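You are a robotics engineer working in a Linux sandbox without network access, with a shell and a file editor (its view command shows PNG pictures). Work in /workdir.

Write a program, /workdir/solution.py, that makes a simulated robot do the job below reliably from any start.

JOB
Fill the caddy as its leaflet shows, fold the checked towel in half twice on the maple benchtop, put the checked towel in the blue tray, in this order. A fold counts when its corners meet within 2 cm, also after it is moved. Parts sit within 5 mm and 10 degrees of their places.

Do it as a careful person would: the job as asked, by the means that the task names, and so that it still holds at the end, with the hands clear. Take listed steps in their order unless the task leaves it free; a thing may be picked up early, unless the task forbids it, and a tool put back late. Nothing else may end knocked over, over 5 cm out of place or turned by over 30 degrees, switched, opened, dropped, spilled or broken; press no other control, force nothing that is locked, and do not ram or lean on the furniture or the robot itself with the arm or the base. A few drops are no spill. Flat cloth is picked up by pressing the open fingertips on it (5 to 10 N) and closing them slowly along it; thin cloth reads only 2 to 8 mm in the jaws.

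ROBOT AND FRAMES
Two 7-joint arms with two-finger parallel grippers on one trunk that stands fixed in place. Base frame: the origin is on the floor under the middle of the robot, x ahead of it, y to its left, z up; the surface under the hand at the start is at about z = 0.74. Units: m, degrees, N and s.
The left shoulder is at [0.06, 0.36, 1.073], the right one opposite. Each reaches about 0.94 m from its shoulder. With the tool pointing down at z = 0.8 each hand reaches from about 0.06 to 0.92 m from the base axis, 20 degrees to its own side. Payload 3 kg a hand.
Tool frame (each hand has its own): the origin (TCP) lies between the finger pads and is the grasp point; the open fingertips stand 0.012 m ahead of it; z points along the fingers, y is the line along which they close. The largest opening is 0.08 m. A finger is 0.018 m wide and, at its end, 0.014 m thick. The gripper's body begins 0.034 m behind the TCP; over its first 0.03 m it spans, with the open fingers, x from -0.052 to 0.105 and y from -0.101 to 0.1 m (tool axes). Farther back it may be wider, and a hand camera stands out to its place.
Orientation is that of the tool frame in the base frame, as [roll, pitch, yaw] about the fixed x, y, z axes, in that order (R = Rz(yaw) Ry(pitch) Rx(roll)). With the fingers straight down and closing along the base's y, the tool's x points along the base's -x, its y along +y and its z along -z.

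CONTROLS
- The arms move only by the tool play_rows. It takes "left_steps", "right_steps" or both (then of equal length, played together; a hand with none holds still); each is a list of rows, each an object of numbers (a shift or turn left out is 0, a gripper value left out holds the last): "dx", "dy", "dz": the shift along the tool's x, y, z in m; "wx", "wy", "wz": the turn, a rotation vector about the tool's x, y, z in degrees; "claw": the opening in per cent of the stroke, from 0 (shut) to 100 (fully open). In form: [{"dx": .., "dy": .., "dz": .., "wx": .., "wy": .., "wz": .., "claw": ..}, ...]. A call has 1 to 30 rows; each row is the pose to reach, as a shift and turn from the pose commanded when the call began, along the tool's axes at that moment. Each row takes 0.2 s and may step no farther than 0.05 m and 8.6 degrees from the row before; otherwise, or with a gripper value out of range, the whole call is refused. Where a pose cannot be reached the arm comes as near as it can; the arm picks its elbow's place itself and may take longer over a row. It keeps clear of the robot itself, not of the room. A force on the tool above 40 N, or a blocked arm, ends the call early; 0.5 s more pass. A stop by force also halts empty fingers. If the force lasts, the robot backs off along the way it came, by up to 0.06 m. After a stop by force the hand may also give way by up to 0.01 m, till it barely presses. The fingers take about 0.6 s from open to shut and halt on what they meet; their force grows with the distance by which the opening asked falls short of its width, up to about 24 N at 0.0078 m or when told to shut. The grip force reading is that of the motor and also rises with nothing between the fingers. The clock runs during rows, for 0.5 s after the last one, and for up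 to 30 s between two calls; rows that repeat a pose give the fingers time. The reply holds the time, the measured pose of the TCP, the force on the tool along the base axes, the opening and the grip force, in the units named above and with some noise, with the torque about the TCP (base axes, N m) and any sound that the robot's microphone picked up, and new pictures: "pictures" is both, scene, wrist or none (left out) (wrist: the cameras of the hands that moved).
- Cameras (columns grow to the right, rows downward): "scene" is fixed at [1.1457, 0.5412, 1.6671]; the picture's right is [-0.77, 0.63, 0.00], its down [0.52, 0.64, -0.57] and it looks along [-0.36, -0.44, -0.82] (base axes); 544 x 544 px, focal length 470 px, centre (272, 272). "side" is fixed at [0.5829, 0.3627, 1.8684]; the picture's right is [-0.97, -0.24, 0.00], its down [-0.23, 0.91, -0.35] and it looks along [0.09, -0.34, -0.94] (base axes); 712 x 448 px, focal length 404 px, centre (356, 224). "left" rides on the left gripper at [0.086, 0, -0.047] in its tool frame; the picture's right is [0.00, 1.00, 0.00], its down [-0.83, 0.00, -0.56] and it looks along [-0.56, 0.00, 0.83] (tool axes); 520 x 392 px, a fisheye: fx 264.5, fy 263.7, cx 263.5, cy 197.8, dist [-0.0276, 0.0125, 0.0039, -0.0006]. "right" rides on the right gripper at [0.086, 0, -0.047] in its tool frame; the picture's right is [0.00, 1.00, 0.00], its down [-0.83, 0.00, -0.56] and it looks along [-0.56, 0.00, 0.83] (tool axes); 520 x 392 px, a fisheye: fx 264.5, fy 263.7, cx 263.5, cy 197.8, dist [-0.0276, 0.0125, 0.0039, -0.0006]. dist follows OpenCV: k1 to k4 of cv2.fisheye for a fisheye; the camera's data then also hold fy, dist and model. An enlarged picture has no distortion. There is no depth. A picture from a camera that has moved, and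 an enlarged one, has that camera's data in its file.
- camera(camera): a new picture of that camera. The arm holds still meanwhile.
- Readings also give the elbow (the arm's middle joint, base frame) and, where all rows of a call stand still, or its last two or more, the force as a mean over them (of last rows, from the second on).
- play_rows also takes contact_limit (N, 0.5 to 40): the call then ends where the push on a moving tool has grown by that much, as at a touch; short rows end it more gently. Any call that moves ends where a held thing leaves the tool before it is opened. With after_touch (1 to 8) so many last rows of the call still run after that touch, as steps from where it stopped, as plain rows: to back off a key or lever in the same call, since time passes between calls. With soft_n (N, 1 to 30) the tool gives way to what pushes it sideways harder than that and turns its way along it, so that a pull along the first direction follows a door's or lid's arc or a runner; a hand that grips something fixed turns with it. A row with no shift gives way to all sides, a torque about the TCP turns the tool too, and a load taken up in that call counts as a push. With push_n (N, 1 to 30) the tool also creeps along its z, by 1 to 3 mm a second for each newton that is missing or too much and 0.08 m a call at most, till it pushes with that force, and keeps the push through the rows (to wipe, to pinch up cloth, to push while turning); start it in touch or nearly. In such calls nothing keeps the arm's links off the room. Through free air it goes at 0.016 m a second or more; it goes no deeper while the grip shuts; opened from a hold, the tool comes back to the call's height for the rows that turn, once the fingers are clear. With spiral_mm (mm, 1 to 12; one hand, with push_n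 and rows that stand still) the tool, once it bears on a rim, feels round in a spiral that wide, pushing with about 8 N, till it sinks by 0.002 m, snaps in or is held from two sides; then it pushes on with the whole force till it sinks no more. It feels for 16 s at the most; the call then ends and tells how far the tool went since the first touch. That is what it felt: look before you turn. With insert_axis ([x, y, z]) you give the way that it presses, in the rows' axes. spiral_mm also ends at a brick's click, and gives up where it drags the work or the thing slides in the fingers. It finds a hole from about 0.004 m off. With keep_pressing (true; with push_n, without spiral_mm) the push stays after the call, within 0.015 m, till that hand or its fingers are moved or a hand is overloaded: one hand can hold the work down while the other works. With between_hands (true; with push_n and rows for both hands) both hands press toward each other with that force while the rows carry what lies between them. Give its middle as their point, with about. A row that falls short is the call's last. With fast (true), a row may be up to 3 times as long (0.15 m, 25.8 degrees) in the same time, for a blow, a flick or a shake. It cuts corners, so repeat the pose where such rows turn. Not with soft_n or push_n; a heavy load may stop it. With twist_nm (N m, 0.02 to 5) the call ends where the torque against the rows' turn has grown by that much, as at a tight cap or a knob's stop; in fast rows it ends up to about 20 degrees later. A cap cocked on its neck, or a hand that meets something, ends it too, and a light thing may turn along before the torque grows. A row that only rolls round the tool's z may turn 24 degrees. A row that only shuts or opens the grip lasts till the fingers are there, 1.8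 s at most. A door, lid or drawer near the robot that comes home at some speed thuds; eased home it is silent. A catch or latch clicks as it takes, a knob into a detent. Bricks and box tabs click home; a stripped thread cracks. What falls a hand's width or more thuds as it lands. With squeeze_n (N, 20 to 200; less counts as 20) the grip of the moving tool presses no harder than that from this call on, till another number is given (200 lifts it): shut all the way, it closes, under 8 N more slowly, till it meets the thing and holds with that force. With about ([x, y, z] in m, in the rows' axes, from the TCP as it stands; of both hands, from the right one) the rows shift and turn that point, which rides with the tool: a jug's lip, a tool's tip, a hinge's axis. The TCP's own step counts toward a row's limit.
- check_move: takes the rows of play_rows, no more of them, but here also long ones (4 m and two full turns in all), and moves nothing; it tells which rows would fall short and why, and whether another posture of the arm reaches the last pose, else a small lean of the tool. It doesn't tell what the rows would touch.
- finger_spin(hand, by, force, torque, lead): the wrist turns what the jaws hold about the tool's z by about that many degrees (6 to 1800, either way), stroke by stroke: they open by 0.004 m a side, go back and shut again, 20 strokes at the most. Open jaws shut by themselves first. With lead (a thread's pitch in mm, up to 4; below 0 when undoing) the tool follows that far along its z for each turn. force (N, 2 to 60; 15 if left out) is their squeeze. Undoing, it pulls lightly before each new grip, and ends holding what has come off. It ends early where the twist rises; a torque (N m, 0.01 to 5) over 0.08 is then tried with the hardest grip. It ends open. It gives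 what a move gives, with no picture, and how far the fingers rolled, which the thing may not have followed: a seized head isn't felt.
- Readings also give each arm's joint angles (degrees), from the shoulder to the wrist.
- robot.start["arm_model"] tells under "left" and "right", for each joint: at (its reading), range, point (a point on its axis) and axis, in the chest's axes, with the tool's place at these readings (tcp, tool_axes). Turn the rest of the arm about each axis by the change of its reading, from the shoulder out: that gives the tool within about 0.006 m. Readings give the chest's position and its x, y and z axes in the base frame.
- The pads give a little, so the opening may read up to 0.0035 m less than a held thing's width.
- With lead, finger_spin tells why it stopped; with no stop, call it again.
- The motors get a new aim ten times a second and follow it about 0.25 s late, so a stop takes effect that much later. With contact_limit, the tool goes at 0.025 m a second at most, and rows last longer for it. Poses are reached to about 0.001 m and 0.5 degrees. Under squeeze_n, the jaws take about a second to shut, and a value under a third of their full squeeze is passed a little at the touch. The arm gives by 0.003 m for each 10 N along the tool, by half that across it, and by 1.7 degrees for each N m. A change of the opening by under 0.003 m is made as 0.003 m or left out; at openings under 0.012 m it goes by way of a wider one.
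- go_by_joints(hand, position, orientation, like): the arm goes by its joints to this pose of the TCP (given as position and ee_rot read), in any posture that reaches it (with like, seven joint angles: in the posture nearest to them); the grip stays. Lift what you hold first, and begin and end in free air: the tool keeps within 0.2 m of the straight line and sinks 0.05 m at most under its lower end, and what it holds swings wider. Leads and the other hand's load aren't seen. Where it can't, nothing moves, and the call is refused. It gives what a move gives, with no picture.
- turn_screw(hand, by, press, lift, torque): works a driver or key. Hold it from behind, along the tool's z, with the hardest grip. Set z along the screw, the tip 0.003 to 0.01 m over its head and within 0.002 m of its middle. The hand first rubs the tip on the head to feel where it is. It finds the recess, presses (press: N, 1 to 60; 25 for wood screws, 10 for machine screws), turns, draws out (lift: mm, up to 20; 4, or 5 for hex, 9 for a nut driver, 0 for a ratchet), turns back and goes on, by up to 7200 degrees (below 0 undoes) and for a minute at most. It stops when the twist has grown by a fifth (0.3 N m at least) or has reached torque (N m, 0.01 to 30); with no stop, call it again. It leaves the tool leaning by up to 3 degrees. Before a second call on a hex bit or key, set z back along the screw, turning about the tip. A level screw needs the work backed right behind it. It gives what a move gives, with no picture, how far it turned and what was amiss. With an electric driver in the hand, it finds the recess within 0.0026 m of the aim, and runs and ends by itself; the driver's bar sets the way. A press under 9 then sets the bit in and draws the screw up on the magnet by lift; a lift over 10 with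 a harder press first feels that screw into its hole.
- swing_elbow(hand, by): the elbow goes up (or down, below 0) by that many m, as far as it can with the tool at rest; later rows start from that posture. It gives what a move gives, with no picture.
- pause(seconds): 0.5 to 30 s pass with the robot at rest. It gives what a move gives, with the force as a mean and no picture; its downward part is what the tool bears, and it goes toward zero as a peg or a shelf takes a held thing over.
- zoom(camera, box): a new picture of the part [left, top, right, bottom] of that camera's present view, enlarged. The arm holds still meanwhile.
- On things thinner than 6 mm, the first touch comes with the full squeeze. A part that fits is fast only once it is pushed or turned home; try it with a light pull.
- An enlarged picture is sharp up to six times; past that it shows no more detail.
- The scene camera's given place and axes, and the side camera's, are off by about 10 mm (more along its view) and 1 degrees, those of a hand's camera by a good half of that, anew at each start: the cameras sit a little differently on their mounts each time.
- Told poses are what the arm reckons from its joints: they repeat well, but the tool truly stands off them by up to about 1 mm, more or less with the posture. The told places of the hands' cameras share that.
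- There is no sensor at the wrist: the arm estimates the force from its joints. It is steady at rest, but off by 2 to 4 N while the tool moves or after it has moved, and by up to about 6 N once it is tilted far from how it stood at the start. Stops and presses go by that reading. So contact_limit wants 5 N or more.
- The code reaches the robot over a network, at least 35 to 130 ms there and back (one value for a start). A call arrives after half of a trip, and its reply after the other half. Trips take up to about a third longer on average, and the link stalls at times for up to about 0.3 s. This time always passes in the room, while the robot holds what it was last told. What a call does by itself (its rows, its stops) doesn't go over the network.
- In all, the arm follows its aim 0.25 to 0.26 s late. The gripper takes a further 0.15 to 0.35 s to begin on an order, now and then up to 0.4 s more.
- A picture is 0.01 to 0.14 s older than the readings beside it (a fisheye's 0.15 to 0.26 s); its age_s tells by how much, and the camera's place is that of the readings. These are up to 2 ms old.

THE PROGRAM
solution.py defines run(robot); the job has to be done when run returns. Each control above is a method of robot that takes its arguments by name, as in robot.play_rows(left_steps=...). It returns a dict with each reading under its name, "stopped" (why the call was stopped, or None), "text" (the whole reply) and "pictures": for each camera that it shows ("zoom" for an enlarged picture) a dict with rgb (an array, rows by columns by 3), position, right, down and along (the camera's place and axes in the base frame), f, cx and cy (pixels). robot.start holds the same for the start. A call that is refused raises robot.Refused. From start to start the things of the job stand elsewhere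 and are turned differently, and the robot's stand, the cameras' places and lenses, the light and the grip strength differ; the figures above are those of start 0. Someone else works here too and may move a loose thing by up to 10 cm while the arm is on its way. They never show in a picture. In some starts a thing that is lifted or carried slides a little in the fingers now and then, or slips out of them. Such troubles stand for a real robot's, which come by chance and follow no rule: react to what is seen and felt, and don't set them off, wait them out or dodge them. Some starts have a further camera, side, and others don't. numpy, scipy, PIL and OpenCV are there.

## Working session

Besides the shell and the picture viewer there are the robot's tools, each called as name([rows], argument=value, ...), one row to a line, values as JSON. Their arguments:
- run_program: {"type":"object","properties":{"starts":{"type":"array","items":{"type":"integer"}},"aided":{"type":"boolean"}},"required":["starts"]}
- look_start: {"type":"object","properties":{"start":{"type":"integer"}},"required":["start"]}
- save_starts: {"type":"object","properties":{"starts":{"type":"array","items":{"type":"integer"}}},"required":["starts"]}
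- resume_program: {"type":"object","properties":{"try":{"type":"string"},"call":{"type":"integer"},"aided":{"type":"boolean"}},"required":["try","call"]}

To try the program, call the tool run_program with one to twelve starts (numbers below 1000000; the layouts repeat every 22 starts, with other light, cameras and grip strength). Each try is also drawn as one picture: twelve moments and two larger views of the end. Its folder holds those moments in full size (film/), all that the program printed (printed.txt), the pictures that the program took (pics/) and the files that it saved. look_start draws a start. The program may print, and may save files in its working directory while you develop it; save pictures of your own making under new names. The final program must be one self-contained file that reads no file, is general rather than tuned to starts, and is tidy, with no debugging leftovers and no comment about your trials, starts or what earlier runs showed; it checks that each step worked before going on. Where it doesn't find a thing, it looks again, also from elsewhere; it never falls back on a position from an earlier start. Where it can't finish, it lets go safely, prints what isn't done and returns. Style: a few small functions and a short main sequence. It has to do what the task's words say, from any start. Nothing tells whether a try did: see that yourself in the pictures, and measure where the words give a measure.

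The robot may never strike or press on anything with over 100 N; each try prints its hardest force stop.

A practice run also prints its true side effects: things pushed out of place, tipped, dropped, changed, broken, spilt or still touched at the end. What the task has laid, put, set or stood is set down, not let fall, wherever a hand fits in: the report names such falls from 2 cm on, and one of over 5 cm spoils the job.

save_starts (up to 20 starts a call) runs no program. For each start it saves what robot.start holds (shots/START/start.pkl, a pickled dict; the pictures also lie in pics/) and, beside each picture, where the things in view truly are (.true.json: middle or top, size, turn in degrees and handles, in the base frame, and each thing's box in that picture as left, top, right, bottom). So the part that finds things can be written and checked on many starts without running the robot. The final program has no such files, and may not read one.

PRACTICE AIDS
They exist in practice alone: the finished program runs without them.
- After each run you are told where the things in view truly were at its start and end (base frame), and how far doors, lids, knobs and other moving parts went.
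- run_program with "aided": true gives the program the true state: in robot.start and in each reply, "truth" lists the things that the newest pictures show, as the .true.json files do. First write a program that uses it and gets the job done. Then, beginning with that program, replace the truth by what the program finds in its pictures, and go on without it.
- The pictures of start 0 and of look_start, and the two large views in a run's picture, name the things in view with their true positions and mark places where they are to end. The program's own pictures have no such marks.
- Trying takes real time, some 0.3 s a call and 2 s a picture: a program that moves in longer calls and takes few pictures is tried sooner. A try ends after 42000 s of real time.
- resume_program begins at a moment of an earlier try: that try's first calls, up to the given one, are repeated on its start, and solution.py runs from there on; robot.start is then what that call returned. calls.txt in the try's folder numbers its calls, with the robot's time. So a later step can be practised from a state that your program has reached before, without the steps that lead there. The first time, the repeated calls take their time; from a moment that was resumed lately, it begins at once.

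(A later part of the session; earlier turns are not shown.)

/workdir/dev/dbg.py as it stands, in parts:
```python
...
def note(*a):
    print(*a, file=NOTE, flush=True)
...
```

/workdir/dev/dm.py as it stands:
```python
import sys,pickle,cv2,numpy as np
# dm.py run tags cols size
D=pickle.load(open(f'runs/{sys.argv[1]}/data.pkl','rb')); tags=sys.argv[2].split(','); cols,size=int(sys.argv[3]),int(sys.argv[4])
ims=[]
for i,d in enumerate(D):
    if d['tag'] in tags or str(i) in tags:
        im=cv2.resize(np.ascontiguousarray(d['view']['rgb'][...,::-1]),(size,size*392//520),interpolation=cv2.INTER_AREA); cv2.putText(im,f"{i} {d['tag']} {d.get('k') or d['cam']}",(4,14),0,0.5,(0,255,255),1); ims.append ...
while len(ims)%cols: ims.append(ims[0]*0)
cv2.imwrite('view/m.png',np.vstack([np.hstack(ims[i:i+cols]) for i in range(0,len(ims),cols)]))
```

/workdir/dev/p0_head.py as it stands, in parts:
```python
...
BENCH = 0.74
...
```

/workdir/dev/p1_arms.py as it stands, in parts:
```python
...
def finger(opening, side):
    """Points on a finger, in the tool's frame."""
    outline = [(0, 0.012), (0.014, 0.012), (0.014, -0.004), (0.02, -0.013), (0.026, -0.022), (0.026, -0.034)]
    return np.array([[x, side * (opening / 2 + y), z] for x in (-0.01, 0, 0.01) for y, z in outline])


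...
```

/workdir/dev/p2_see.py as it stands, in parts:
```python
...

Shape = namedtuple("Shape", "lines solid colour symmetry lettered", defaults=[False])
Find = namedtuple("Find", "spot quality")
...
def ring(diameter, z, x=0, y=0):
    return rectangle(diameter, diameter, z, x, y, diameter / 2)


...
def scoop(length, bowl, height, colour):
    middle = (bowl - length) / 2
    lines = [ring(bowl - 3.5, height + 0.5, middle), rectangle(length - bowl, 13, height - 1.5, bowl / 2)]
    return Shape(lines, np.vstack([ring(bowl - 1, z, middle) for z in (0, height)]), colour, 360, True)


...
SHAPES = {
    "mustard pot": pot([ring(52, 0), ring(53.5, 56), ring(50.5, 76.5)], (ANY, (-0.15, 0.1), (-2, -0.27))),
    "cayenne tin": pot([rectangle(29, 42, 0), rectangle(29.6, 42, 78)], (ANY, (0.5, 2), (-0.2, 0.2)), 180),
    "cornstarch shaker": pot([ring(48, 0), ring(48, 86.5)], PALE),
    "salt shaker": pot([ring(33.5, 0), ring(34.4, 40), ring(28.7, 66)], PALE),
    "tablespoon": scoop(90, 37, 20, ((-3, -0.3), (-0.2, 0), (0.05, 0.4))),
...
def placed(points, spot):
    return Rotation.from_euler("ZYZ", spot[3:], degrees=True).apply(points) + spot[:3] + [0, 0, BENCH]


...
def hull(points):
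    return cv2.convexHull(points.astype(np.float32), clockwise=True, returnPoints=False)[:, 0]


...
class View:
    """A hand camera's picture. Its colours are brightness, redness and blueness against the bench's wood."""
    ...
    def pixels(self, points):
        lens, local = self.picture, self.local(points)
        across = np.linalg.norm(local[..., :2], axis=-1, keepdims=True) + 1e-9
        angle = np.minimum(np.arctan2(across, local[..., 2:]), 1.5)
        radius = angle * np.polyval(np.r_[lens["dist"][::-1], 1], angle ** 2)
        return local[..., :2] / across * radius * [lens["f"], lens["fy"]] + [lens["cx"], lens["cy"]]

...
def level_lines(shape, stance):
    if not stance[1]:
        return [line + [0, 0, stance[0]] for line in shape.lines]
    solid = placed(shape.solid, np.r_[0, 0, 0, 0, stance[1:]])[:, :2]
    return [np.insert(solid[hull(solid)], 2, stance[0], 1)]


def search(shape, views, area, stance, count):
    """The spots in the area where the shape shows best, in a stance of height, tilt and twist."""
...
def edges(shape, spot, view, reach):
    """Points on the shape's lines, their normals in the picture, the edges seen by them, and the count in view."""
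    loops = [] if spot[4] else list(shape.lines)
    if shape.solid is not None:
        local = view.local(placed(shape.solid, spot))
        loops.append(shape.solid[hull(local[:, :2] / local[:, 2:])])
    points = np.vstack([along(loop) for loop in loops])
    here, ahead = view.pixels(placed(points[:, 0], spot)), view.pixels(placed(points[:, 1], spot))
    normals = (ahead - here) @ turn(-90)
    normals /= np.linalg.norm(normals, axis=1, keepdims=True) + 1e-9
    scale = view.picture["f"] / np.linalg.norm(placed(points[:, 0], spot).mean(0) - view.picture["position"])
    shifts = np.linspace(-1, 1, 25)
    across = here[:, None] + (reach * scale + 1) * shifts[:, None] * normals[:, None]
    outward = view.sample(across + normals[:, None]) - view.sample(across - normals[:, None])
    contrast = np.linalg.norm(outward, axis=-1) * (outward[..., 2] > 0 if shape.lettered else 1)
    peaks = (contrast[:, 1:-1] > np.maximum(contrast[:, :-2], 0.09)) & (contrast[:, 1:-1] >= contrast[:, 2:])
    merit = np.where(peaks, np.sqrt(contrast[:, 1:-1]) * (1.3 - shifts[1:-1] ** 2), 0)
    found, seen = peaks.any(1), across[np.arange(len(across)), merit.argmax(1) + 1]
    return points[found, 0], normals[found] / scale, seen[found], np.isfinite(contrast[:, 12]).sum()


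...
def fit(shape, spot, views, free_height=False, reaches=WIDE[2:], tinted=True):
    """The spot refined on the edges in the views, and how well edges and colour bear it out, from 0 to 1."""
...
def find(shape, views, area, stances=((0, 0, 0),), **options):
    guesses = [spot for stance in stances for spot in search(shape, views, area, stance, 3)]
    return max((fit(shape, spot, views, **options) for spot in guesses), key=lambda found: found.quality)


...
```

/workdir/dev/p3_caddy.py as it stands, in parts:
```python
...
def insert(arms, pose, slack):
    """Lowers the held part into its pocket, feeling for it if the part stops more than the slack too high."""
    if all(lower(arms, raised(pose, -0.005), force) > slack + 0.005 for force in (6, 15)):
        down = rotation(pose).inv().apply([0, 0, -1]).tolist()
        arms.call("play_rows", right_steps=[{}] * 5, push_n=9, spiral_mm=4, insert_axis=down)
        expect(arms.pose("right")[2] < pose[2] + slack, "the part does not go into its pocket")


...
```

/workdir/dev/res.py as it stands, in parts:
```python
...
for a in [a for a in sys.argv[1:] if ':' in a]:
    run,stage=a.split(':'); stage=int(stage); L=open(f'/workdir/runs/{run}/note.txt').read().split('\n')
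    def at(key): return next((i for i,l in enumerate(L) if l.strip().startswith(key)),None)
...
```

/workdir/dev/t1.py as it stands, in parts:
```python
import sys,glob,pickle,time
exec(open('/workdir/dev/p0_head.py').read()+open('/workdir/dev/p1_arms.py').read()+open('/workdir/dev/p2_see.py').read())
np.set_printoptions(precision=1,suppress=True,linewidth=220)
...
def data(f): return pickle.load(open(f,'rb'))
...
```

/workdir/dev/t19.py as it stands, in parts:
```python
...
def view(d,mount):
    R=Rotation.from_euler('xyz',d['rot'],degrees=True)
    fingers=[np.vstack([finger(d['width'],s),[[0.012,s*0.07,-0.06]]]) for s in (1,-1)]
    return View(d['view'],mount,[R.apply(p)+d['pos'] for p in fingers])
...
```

View /workdir/view/m.png

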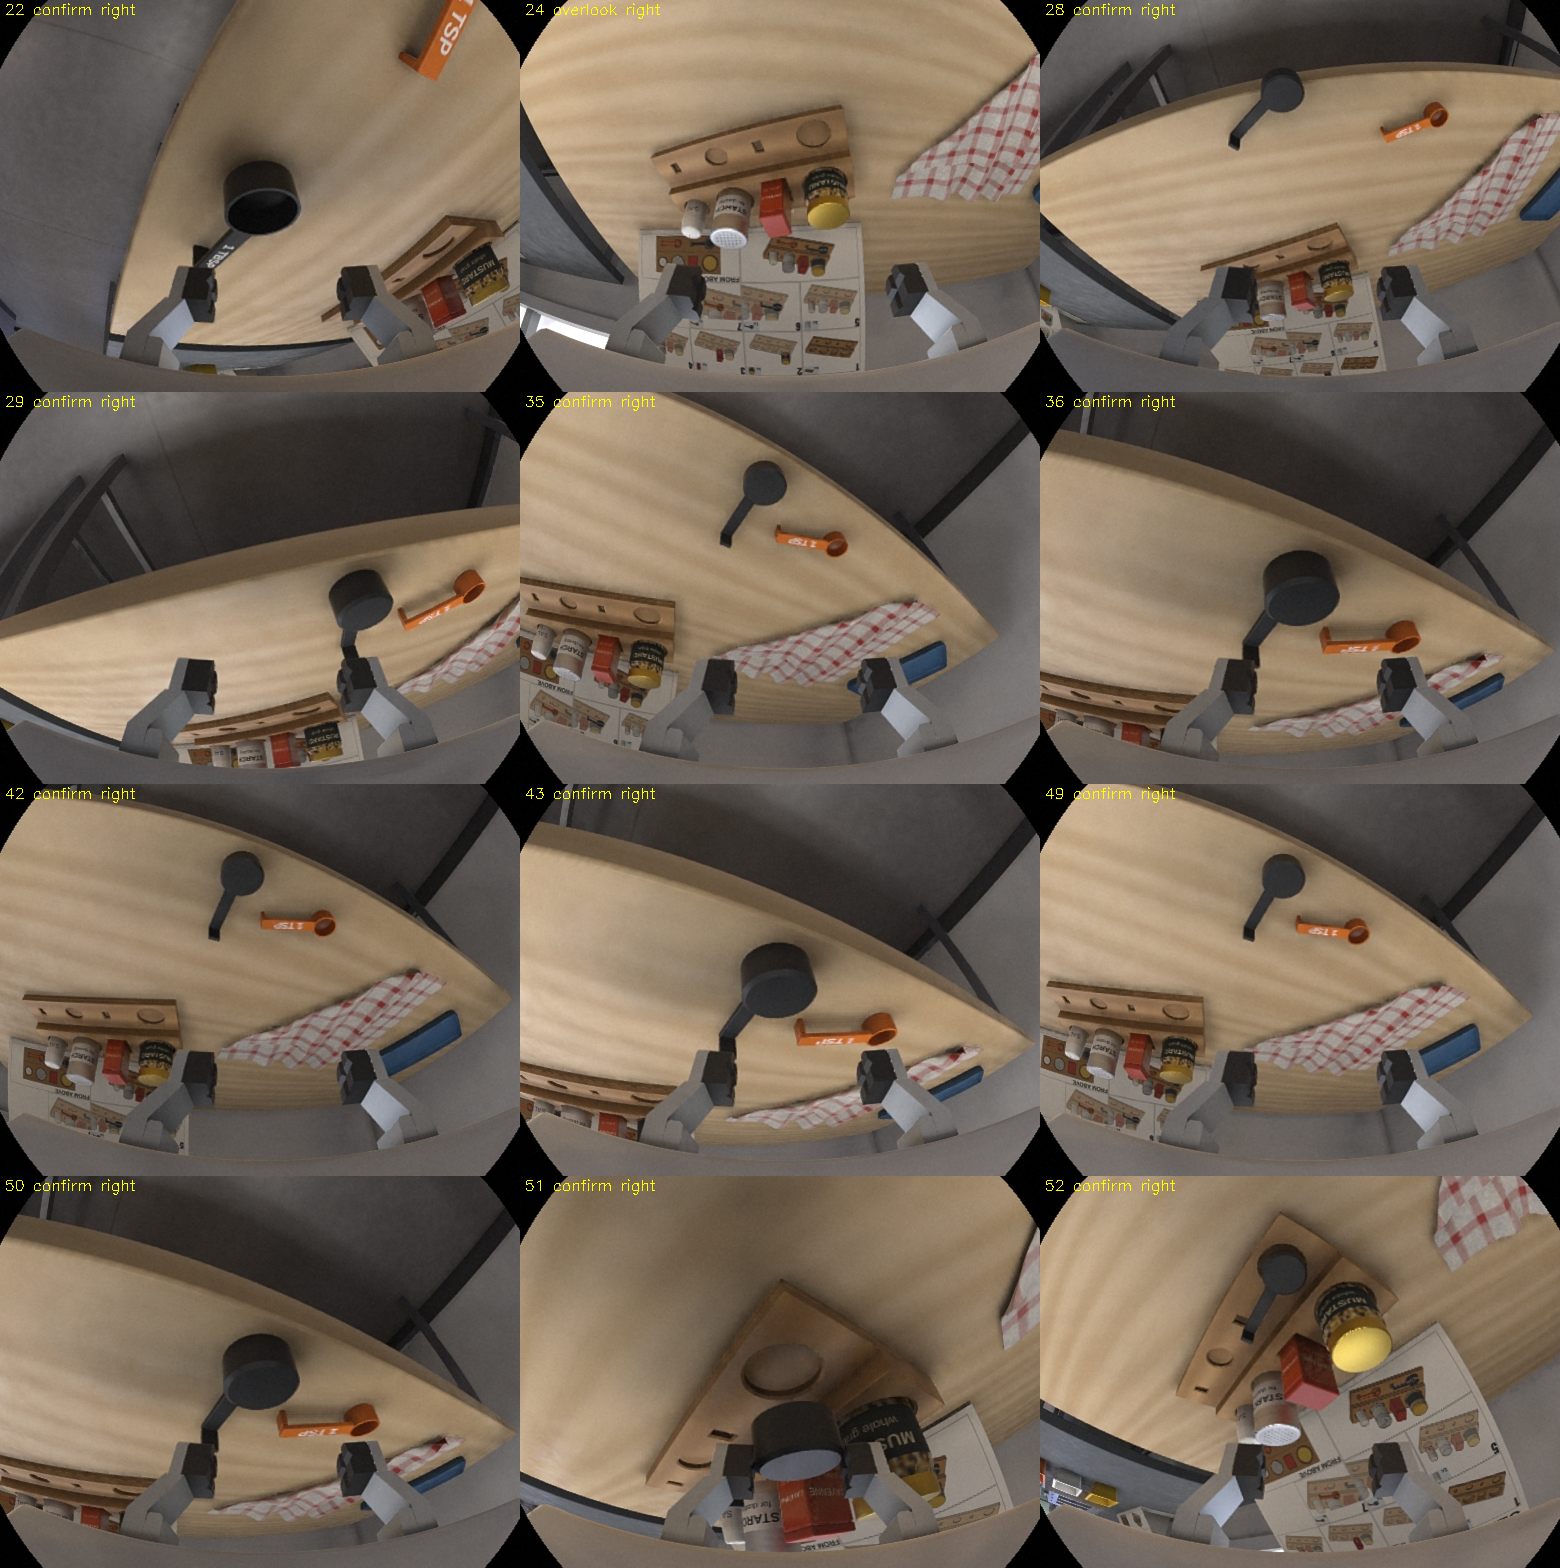

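```bash
cd /workdir; grep -nE 'look' runs/085_start2221/note.txt | sed -n '22,44p' | cut -c1-100;  python dev/dm.py 085_start2221 22,29,30,31,32,33,34,35,46 3 520
```

```text
62:74 look 21 right ['confirm', 'pick_up']
64:76 look 22 right ['confirm', 'pick_up']
68:85 look 23 right ['overlook', 'survey']
69:87 look 24 right ['overlook', 'survey']
70:89 look 25 right ['overlook', 'survey']
71:91 look 26 right ['overlook', 'survey']
72:93 look 27 right ['overlook', 'survey']
82:96 look 28 right ['confirm', 'pick_up']
84:98 look 29 right ['confirm', 'pick_up']
90:107 look 30 right ['overlook', 'survey']
91:109 look 31 right ['overlook', 'survey']
92:111 look 32 right ['overlook', 'survey']
93:113 look 33 right ['overlook', 'survey']
94:115 look 34 right ['overlook', 'survey']
104:118 look 35 right ['confirm', 'pick_up']
107:122 look 36 right ['overlook', 'survey']
108:124 look 37 right ['overlook', 'survey']
109:126 look 38 right ['overlook', 'survey']
110:128 look 39 right ['overlook', 'survey']
111:130 look 40 right ['overlook', 'survey']
121:135 look 41 right ['overlook', 'survey']
122:137 look 42 right ['overlook', 'survey']
123:139 look 43 right ['overlook', 'survey']
```

View /workdir/view/m.png

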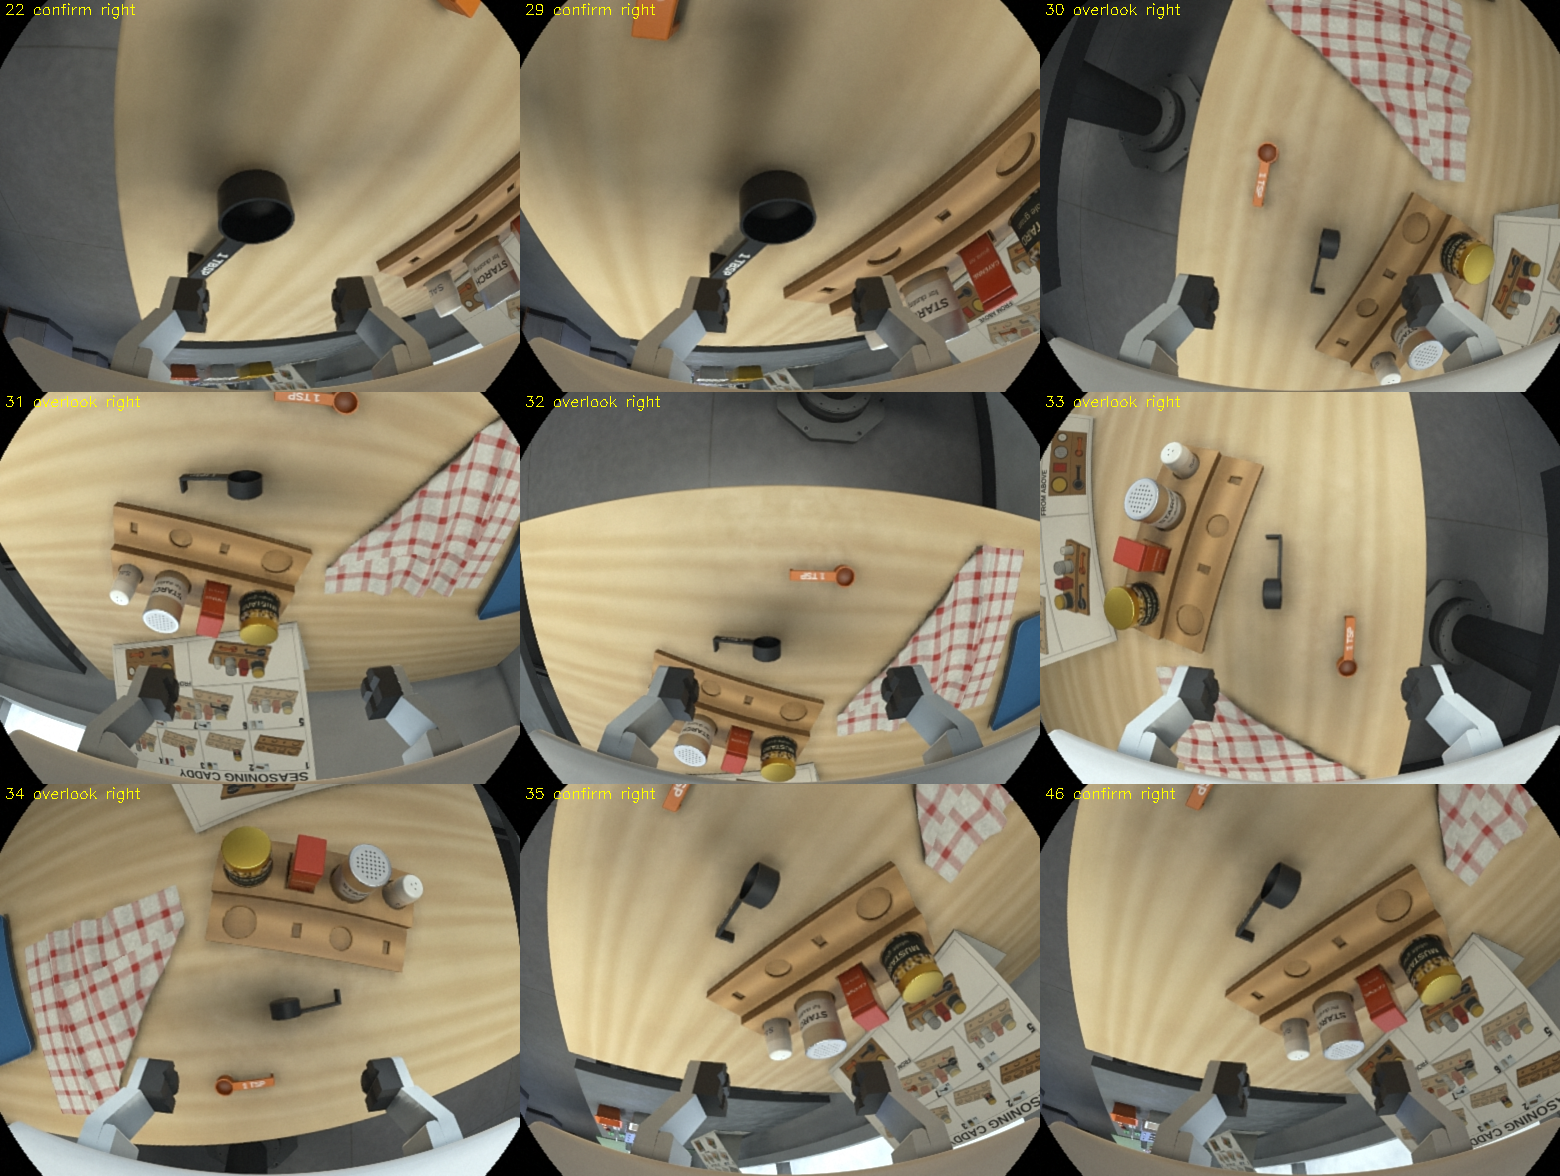

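```bash
cd /workdir/dev; cp p2_see.py old_p2_085.txt; cp p3_caddy.py old_p3_085.txt; cp p4_towel.py old_p4_085.txt; python - <<'E'
def sub(f, a, b, n=1):
    s=open(f).read(); assert s.count(a)==n,(f,a,s.count(a)); open(f,'w').write(s.replace(a,b))
sub('p2_see.py','Shape = namedtuple("Shape", "lines solid colour symmetry lettered", defaults=[False])',
 'Shape = namedtuple("Shape", "lines solid colour symmetry handle", defaults=[()])')
sub('p2_see.py','''    return Shape(lines, np.vstack([ring(bowl - 1, z, middle) for z in (0, height)]), colour, 360, True)
''','''    handle = [np.array([*product((length / 2 - reach, length / 2), (-6.5, 6.5), (low, height - 1.5))]) / 1000
              for reach, low in ((length - bowl, height - 5), (4.5, 0))]
    return Shape(lines, np.vstack([ring(bowl - 1, z, middle) for z in (0, height)]), colour, 360, handle)
''')
sub('p2_see.py','''    solid = placed(shape.solid, np.r_[0, 0, 0, 0, stance[1:]])[:, :2]
    return [np.insert(solid[hull(solid)], 2, stance[0], 1)]
''','''    solids = [placed(solid, np.r_[0, 0, stance[0] - BENCH, 0, stance[1:]]) for solid in (shape.solid, *shape.handle)]
    return [np.insert(solid[hull(solid[:, :2]), :2], 2, solid[:, 2].mean(), 1) for solid in solids]
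''')
sub('p2_see.py','''    if shape.solid is not None:
        local = view.local(placed(shape.solid, spot))
        loops.append(shape.solid[hull(local[:, :2] / local[:, 2:])])
''','''    if shape.solid is not None:
        for solid in (shape.solid, *shape.handle) if spot[4] else [shape.solid]:
            local = view.local(placed(solid, spot))
            loops.append(solid[hull(local[:, :2] / local[:, 2:])])
''')
sub('p2_see.py','if shape.lettered else 1','if shape.handle else 1')
E
cat t19.py | head -50
```

```text
# offline survey accuracy over logged runs: python dev/t19.py [patch file]
import sys,glob,pickle,json,re,os,time
os.environ['OMP_NUM_THREADS']=os.environ['OPENBLAS_NUM_THREADS']='1'
from multiprocessing import Pool
for f in sorted(glob.glob('/workdir/dev/p[0-3]_*.py')): exec(open(f).read())
for f in sys.argv[1:]: exec(open(f).read())
cv2.setNumThreads(1)
NAMES={'mustard pot':'wholegrain mustard pot','cayenne tin':'cayenne tin','cornstarch shaker':'cornstarch shaker','salt shaker':'small salt shaker','tablespoon':'tablespoon scoop','teaspoon':'teaspoon scoop','caddy':'seasoning caddy','tray':'blue tray'}
def truth(start):
    T={}
    for f in glob.glob(f'/workdir/shots/{start%22}/pics/*.true.json'):
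        for t in json.load(open(f))['things']: T[t['name']]=t
    return T
def view(d,mount):
    R=Rotation.from_euler('xyz',d['rot'],degrees=True)
    fingers=[np.vstack([finger(d['width'],s),[[0.012,s*0.07,-0.06]]]) for s in (1,-1)]
    return View(d['view'],mount,[R.apply(p)+d['pos'] for p in fingers])
class Fake:
    def __init__(s,D): s.D=D; s.mount=np.zeros(6)
    def overlook(s,h,y): return [view(d,s.mount) for d in s.D[:4]]
def one(run):
    D=pickle.load(open(run+'/data.pkl','rb')); start=int(run.split('start')[1]); T=truth(start)
    if len(D)<4 or D[0]['tag']!='overlook' or D[0]['cam']!='right': return None
    a=Fake(D); spots={}; t=time.time(); seen=survey(a,spots,0)
    err={n:np.r_[(spots[n][:2]-T[NAMES[n]]['centre'][:2])*1000,wrap(spots[n][3]-T[NAMES[n]]['yaw'],SHAPES[n].symmetry)] for n in seen}
    P=np.array([T[NAMES[n]]['centre'][:2] for n in seen]); E=np.array([err[n][:2] for n in seen])/1000; P=P-P.mean(0)
    rot=np.degrees((P[:,0]*E[:,1]-P[:,1]*E[:,0]).sum()/(P**2).sum())
    return os.path.basename(run),len(seen),err['caddy'],rot,np.sqrt((E**2).sum(1).mean())*1000,a.mount,time.time()-t
if __name__=='__main__':
    np.set_printoptions(precision=1,suppress=True,linewidth=200)
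    runs=[r for r in sorted(glob.glob('/workdir/runs/0[6-9]*')) if os.path.exists(r+'/data.pkl') and re.match(r'(067|071|075|076|08|09)',os.path.basename(r))]
    seen=set(); runs=[r for r in runs if not (r.split('start')[1] in seen or seen.add(r.split('start')[1]))]
    with Pool() as p: R=[r for r in p.map(one,runs,1) if r]
    for n,c,e,rot,rms,m,t in R: print(n,c,e,f'rot {rot:.2f} rms {rms:.1f}',m[:3]*1000,np.degrees(m[3:]).round(2).tolist(),f'{t:.0f}s')
    print('rot sd',np.std([r[3] for r in R]).round(2),'rms',np.mean([r[4] for r in R]).round(2),'max',np.max([r[4] for r in R]).round(2))
```

```bash
cd /workdir/dev; nproc; cat > off.py <<'E'
# offline helpers on logged runs
import sys,glob,pickle,json,re,os,time
os.environ['OMP_NUM_THREADS']=os.environ['OPENBLAS_NUM_THREADS']='1'
from multiprocessing import Pool
for f in sorted(glob.glob('/workdir/dev/p[0-4]_*.py')): exec(open(f).read())
cv2.setNumThreads(1); np.set_printoptions(precision=3,suppress=True,linewidth=200)
def load(run): return pickle.load(open(f'/workdir/runs/{run}/data.pkl','rb'))
def view(d,wood=None):
    R=Rotation.from_euler('xyz',d['rot'],degrees=True)
    fingers=[np.vstack([finger(d['width'],s),[[0.012,s*0.07,-0.06]]]) for s in (1,-1)]
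    return View(d['view'],d['mount'],[R.apply(p)+d['pos'] for p in fingers],wood)
def views_of(D,idx):
    w=view(D[0]).wood; return [view(D[i],w) for i in idx]
def surveys(D):
    i=[k for k,d in enumerate(D) if d['tag']=='overlook' and d['cam']=='right']
    return [i[k:k+5] for k in range(0,len(i)-4,5)]
def overlay(v,shape,spot,half=45,size=380):
    c=v.pixels(placed(np.array([0,0,0.01]),spot)); s=size/(2*half)
    im=cv2.warpAffine(np.ascontiguousarray(v.picture['rgb'][...,::-1]),np.array([[s,0,-(c[0]-half)*s],[0,s,-(c[1]-half)*s]]),(size,size),flags=cv2.INTER_CUBIC)
    for solid in (shape.solid,*shape.handle):
        p=(v.pixels(placed(solid,spot))-c+half)*s
        cv2.polylines(im,[cv2.convexHull((p*8).astype(np.int32))],True,(0,255,0),1,cv2.LINE_AA,3)
    return im
E
cat > t22.py <<'E'
exec(open('/workdir/dev/off.py').read())
def stances(shape):
    r,h=shape.solid[:,1:].max(0); rest=90-np.degrees(np.arctan2(r-0.0065,0.071 if r>0.015 else 0.066))
    z=r+shape.solid[:,0].mean()*np.cos(np.radians(rest))
    return [(z,90,rest),(z,90,-rest),(h,180,90)]
rows=[]
for run,k in (('085_start2216',2),('085_start2221',2),('085_start2221',1)):
    D=load(run); V=views_of(D,surveys(D)[k]); sh=SHAPES['tablespoon']; t=time.time()
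    F=[find(sh,V,(0.53,0.9,-0.45,-0.05),[s]) for s in stances(sh)+[(0,0,0)]]
    for f in F: print(run,f.spot,round(f.quality,2))
    print(time.time()-t)
    best=max(F,key=lambda f:f.quality); rows.append(np.hstack([overlay(v,sh,best.spot,55) for v in V]))
cv2.imwrite('/workdir/view/m.png',np.vstack(rows))
E
python t22.py
```

```text
2
085_start2216 [  0.588  -0.194   0.014 270.478  90.     80.853] 0.43
085_start2216 [  0.588  -0.218   0.014  89.303  90.    -80.853] 0.45
085_start2216 [  0.586  -0.206   0.02  270.182 180.     90.   ] 0.8
085_start2216 [ 0.586 -0.207  0.    -1.155  0.     0.   ] 0.6
4.5096094608306885
085_start2221 [  0.742  -0.249   0.014 179.264  90.     80.853] 0.8
085_start2221 [  0.742  -0.25    0.014 181.408  90.    -80.853] 0.4
085_start2221 [  0.732  -0.249   0.02  177.713 180.     90.   ] 0.47
085_start2221 [  0.73   -0.249   0.    265.81    0.      0.   ] 0.36
4.296216249465942
085_start2221 [  0.705  -0.294   0.014 165.827  90.     80.853] 0.42
085_start2221 [  0.683  -0.288   0.014 342.273  90.    -80.853] 0.4
085_start2221 [  0.694  -0.291   0.02  163.227 180.     90.   ] 0.59
085_start2221 [  0.695  -0.291   0.    253.319   0.      0.   ] 0.87
4.401562452316284
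```

View /workdir/view/m.png

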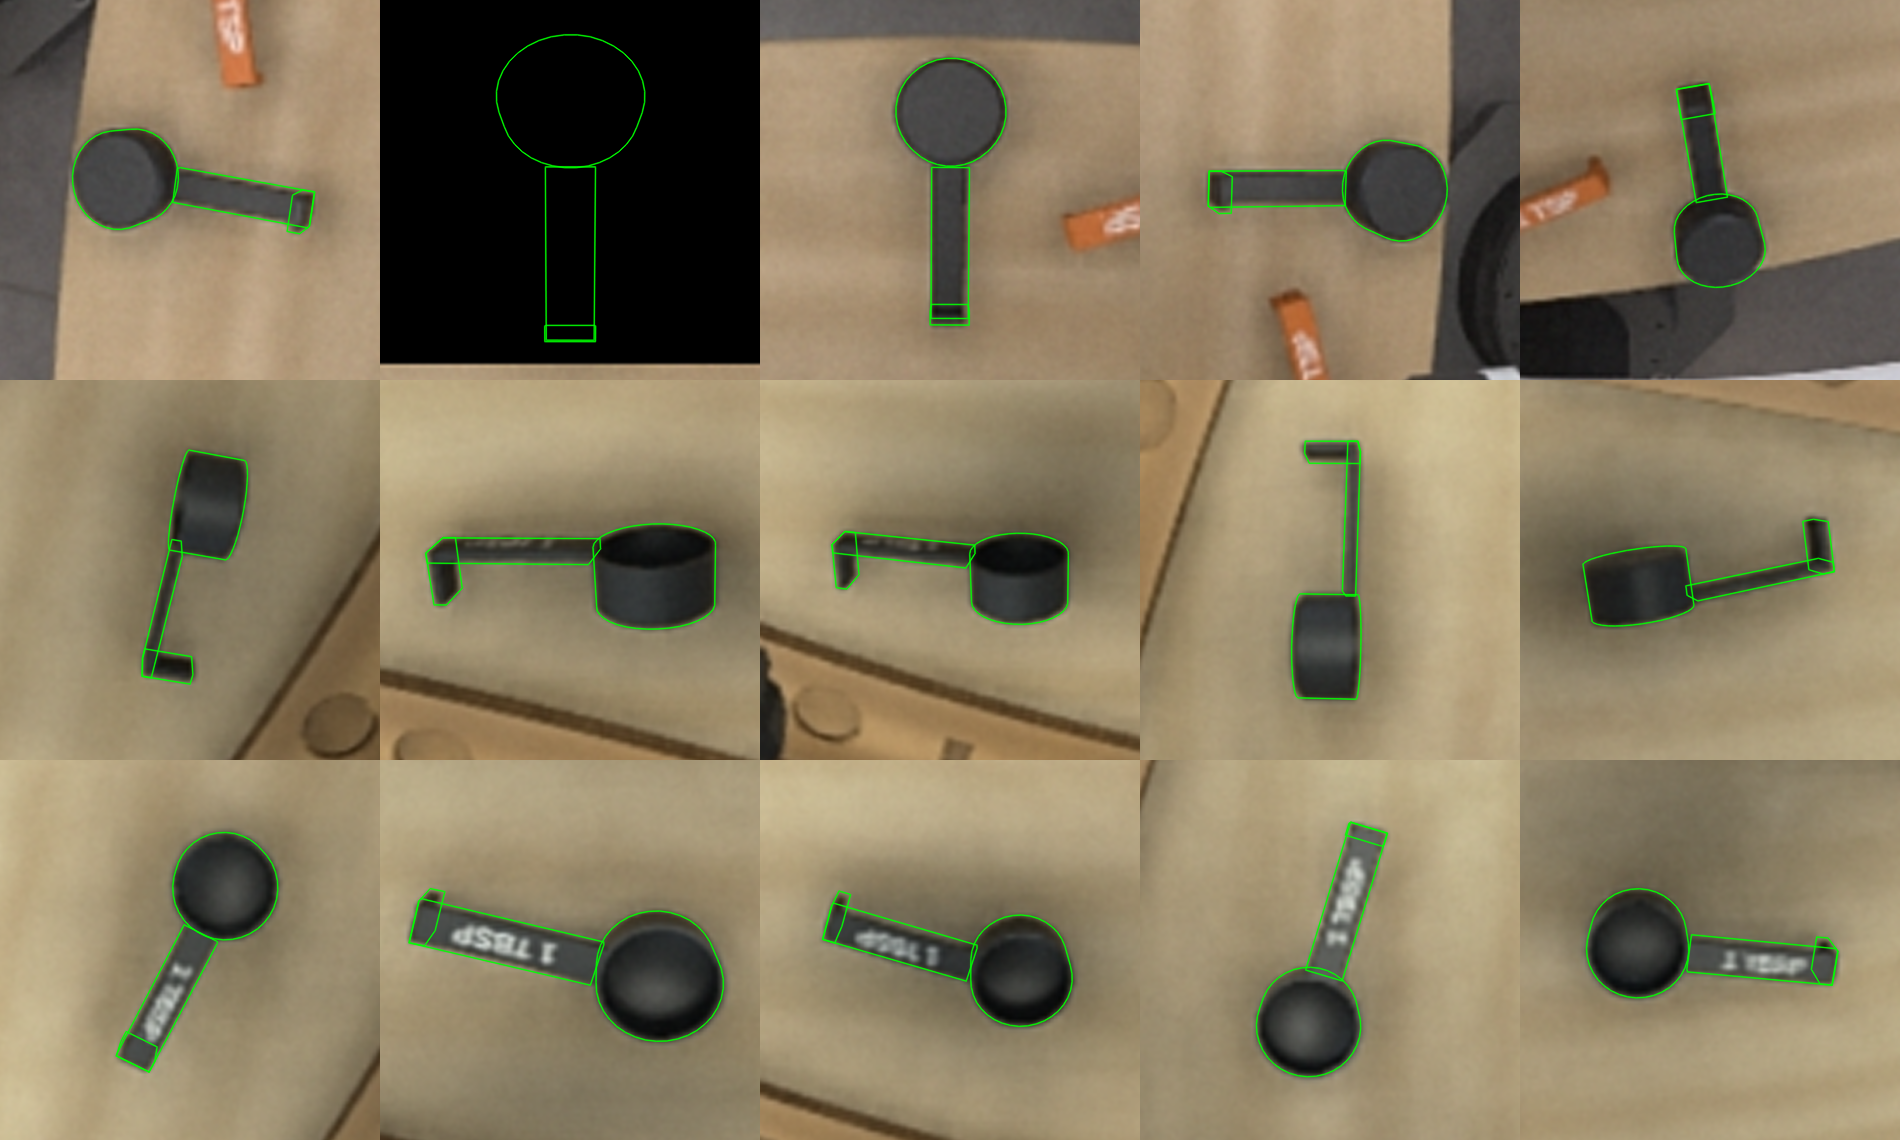

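```bash
cd /workdir/dev; cat > t23.py <<'E'
exec(open('/workdir/dev/t22.py').read().split('rows=[]')[0])
def one(run):
    D=load(run); S=surveys(D); out=[]
    L=[l for l in open(f'/workdir/runs/{run}/note.txt') if l.strip().startswith('locate')]
    for name in ('tablespoon','teaspoon'):
        ls=[l for l in L if name in l]
        for k in (0,-1):
            V=views_of(D,S[k]); sh=SHAPES[name]; spot=np.array(re.search(r'\[(.*?)\]',ls[k])[1].split(),float)
            area=np.repeat(spot[:2],2)+[-.08,.08,-.08,.08]
            up=fit(sh,spot,V,True).quality; sil=fit(sh,spot+[0,0,0,0,1e-6,0],V,True).quality
            F=[find(sh,V,area,[s,np.add(s,[0.012,0,0])],free_height=True).quality for s in stances(sh)]
            out.append(f'{name[:3]}{k} up {up:.2f} sil {sil:.2f} side {max(F[:2]):.2f} inv {F[2]:.2f}')
    return run[-4:]+' | '+' | '.join(out)
with Pool(2) as p:
    for r in p.imap(one,[os.path.basename(r) for r in sorted(glob.glob('/workdir/runs/085*'))]): print(r,flush=True)
E
python t23.py
```

```text
2200 | tab0 up 0.78 sil 0.70 side 0.44 inv 0.60 | tab-1 up 0.61 sil 0.48 side 0.45 inv 0.44 | tea0 up 0.71 sil 0.58 side 0.56 inv 0.52 | tea-1 up 0.56 sil 0.52 side 0.56 inv 0.52
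2211 | tab0 up 0.74 sil 0.68 side 0.44 inv 0.48 | tab-1 up 0.58 sil 0.54 side 0.41 inv 0.48 | tea0 up 0.70 sil 0.65 side 0.61 inv 0.50 | tea-1 up 0.51 sil 0.50 side 0.51 inv 0.52
2212 | tab0 up 0.81 sil 0.68 side 0.45 inv 0.61 | tab-1 up 0.58 sil 0.52 side 0.39 inv 0.46 | tea0 up 0.70 sil 0.66 side 0.52 inv 0.46 | tea-1 up 0.53 sil 0.53 side 0.52 inv 0.47
2213 | tab0 up 0.78 sil 0.71 side 0.45 inv 0.60 | tab-1 up 0.64 sil 0.53 side 0.39 inv 0.44 | tea0 up 0.72 sil 0.56 side 0.52 inv 0.52 | tea-1 up 0.54 sil 0.50 side 0.58 inv 0.43
2214 | tab0 up 0.80 sil 0.72 side 0.43 inv 0.52 | tab-1 up 0.65 sil 0.55 side 0.45 inv 0.41 | tea0 up 0.64 sil 0.64 side 0.55 inv 0.47 | tea-1 up 0.54 sil 0.55 side 0.47 inv 0.54
2215 | tab0 up 0.82 sil 0.69 side 0.42 inv 0.52 | tab-1 up 0.66 sil 0.52 side 0.43 inv 0.46 | tea0 up 0.61 sil 0.56 side 0.51 inv 0.47 | tea-1 up 0.57 sil 0.56 side 0.52 inv 0.50
2216 | tab0 up 0.86 sil 0.78 side 0.40 inv 0.61 | tab-1 up 0.41 sil 0.45 side 0.37 inv 0.43 | tea0 up 0.77 sil 0.65 side 0.51 inv 0.54 | tea-1 up 0.79 sil 0.67 side 0.50 inv 0.56
2217 | tab0 up 0.87 sil 0.81 side 0.47 inv 0.64 | tab-1 up 0.71 sil 0.58 side 0.49 inv 0.37 | tea0 up 0.67 sil 0.60 side 0.52 inv 0.54 | tea-1 up 0.63 sil 0.58 side 0.52 inv 0.53
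2218 | tab0 up 0.88 sil 0.79 side 0.39 inv 0.53 | tab-1 up 0.59 sil 0.50 side 0.40 inv 0.53 | tea0 up 0.54 sil 0.52 side 0.39 inv 0.41 | tea-1 up 0.53 sil 0.50 side 0.59 inv 0.53
2219 | tab0 up 0.89 sil 0.75 side 0.41 inv 0.58 | tab-1 up 0.67 sil 0.57 side 0.44 inv 0.51 | tea0 up 0.77 sil 0.70 side 0.59 inv 0.61 | tea-1 up 0.62 sil 0.56 side 0.57 inv 0.49
2220 | tab0 up 0.79 sil 0.68 side 0.45 inv 0.55 | tab-1 up 0.66 sil 0.56 side 0.42 inv 0.53 | tea0 up 0.66 sil 0.64 side 0.60 inv 0.51 | tea-1 up 0.61 sil 0.53 side 0.52 inv 0.44
2221 | tab0 up 0.81 sil 0.69 side 0.43 inv 0.56 | tab-1 up 0.39 sil 0.44 side 0.83 inv 0.52 | tea0 up 0.75 sil 0.63 side 0.52 inv 0.55 | tea-1 up 0.77 sil 0.62 side 0.51 inv 0.52
```

```bash
cd /workdir/dev; cat > t24.py <<'E'
exec(open('/workdir/dev/t22.py').read().split('rows=[]')[0])
rows=[]
for run,k,name in (('085_start2218',0,'teaspoon'),('085_start2218',-1,'teaspoon'),('085_start2219',0,'teaspoon'),('085_start2211',-1,'tablespoon')):
    D=load(run); S=surveys(D)
    ls=[l for l in open(f'/workdir/runs/{run}/note.txt') if l.strip().startswith('locate') and name in l]
    V=views_of(D,S[k]); sh=SHAPES[name]; spot=np.array(re.search(r'\[(.*?)\]',ls[k])[1].split(),float)
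    f=fit(sh,spot,V,True); print(f)
    rows.append(np.hstack([overlay(v,sh,f.spot,45) for v in V]))
cv2.imwrite('/workdir/view/m.png',np.vstack(rows))
E
python t24.py
```

```text
Find(spot=array([  0.578,  -0.042,  -0.001, 247.02 ,   0.   ,   0.   ]), quality=np.float64(0.5419161676646707))
Find(spot=array([  0.785,  -0.337,   0.005, 269.176,   0.   ,   0.   ]), quality=np.float64(0.533195020746888))
Find(spot=array([  0.582,  -0.145,   0.   , 267.99 ,   0.   ,   0.   ]), quality=np.float64(0.7672634271099744))
Find(spot=array([  0.804,  -0.232,   0.004, 276.679,   0.   ,   0.   ]), quality=np.float64(0.5808477237048666))
```

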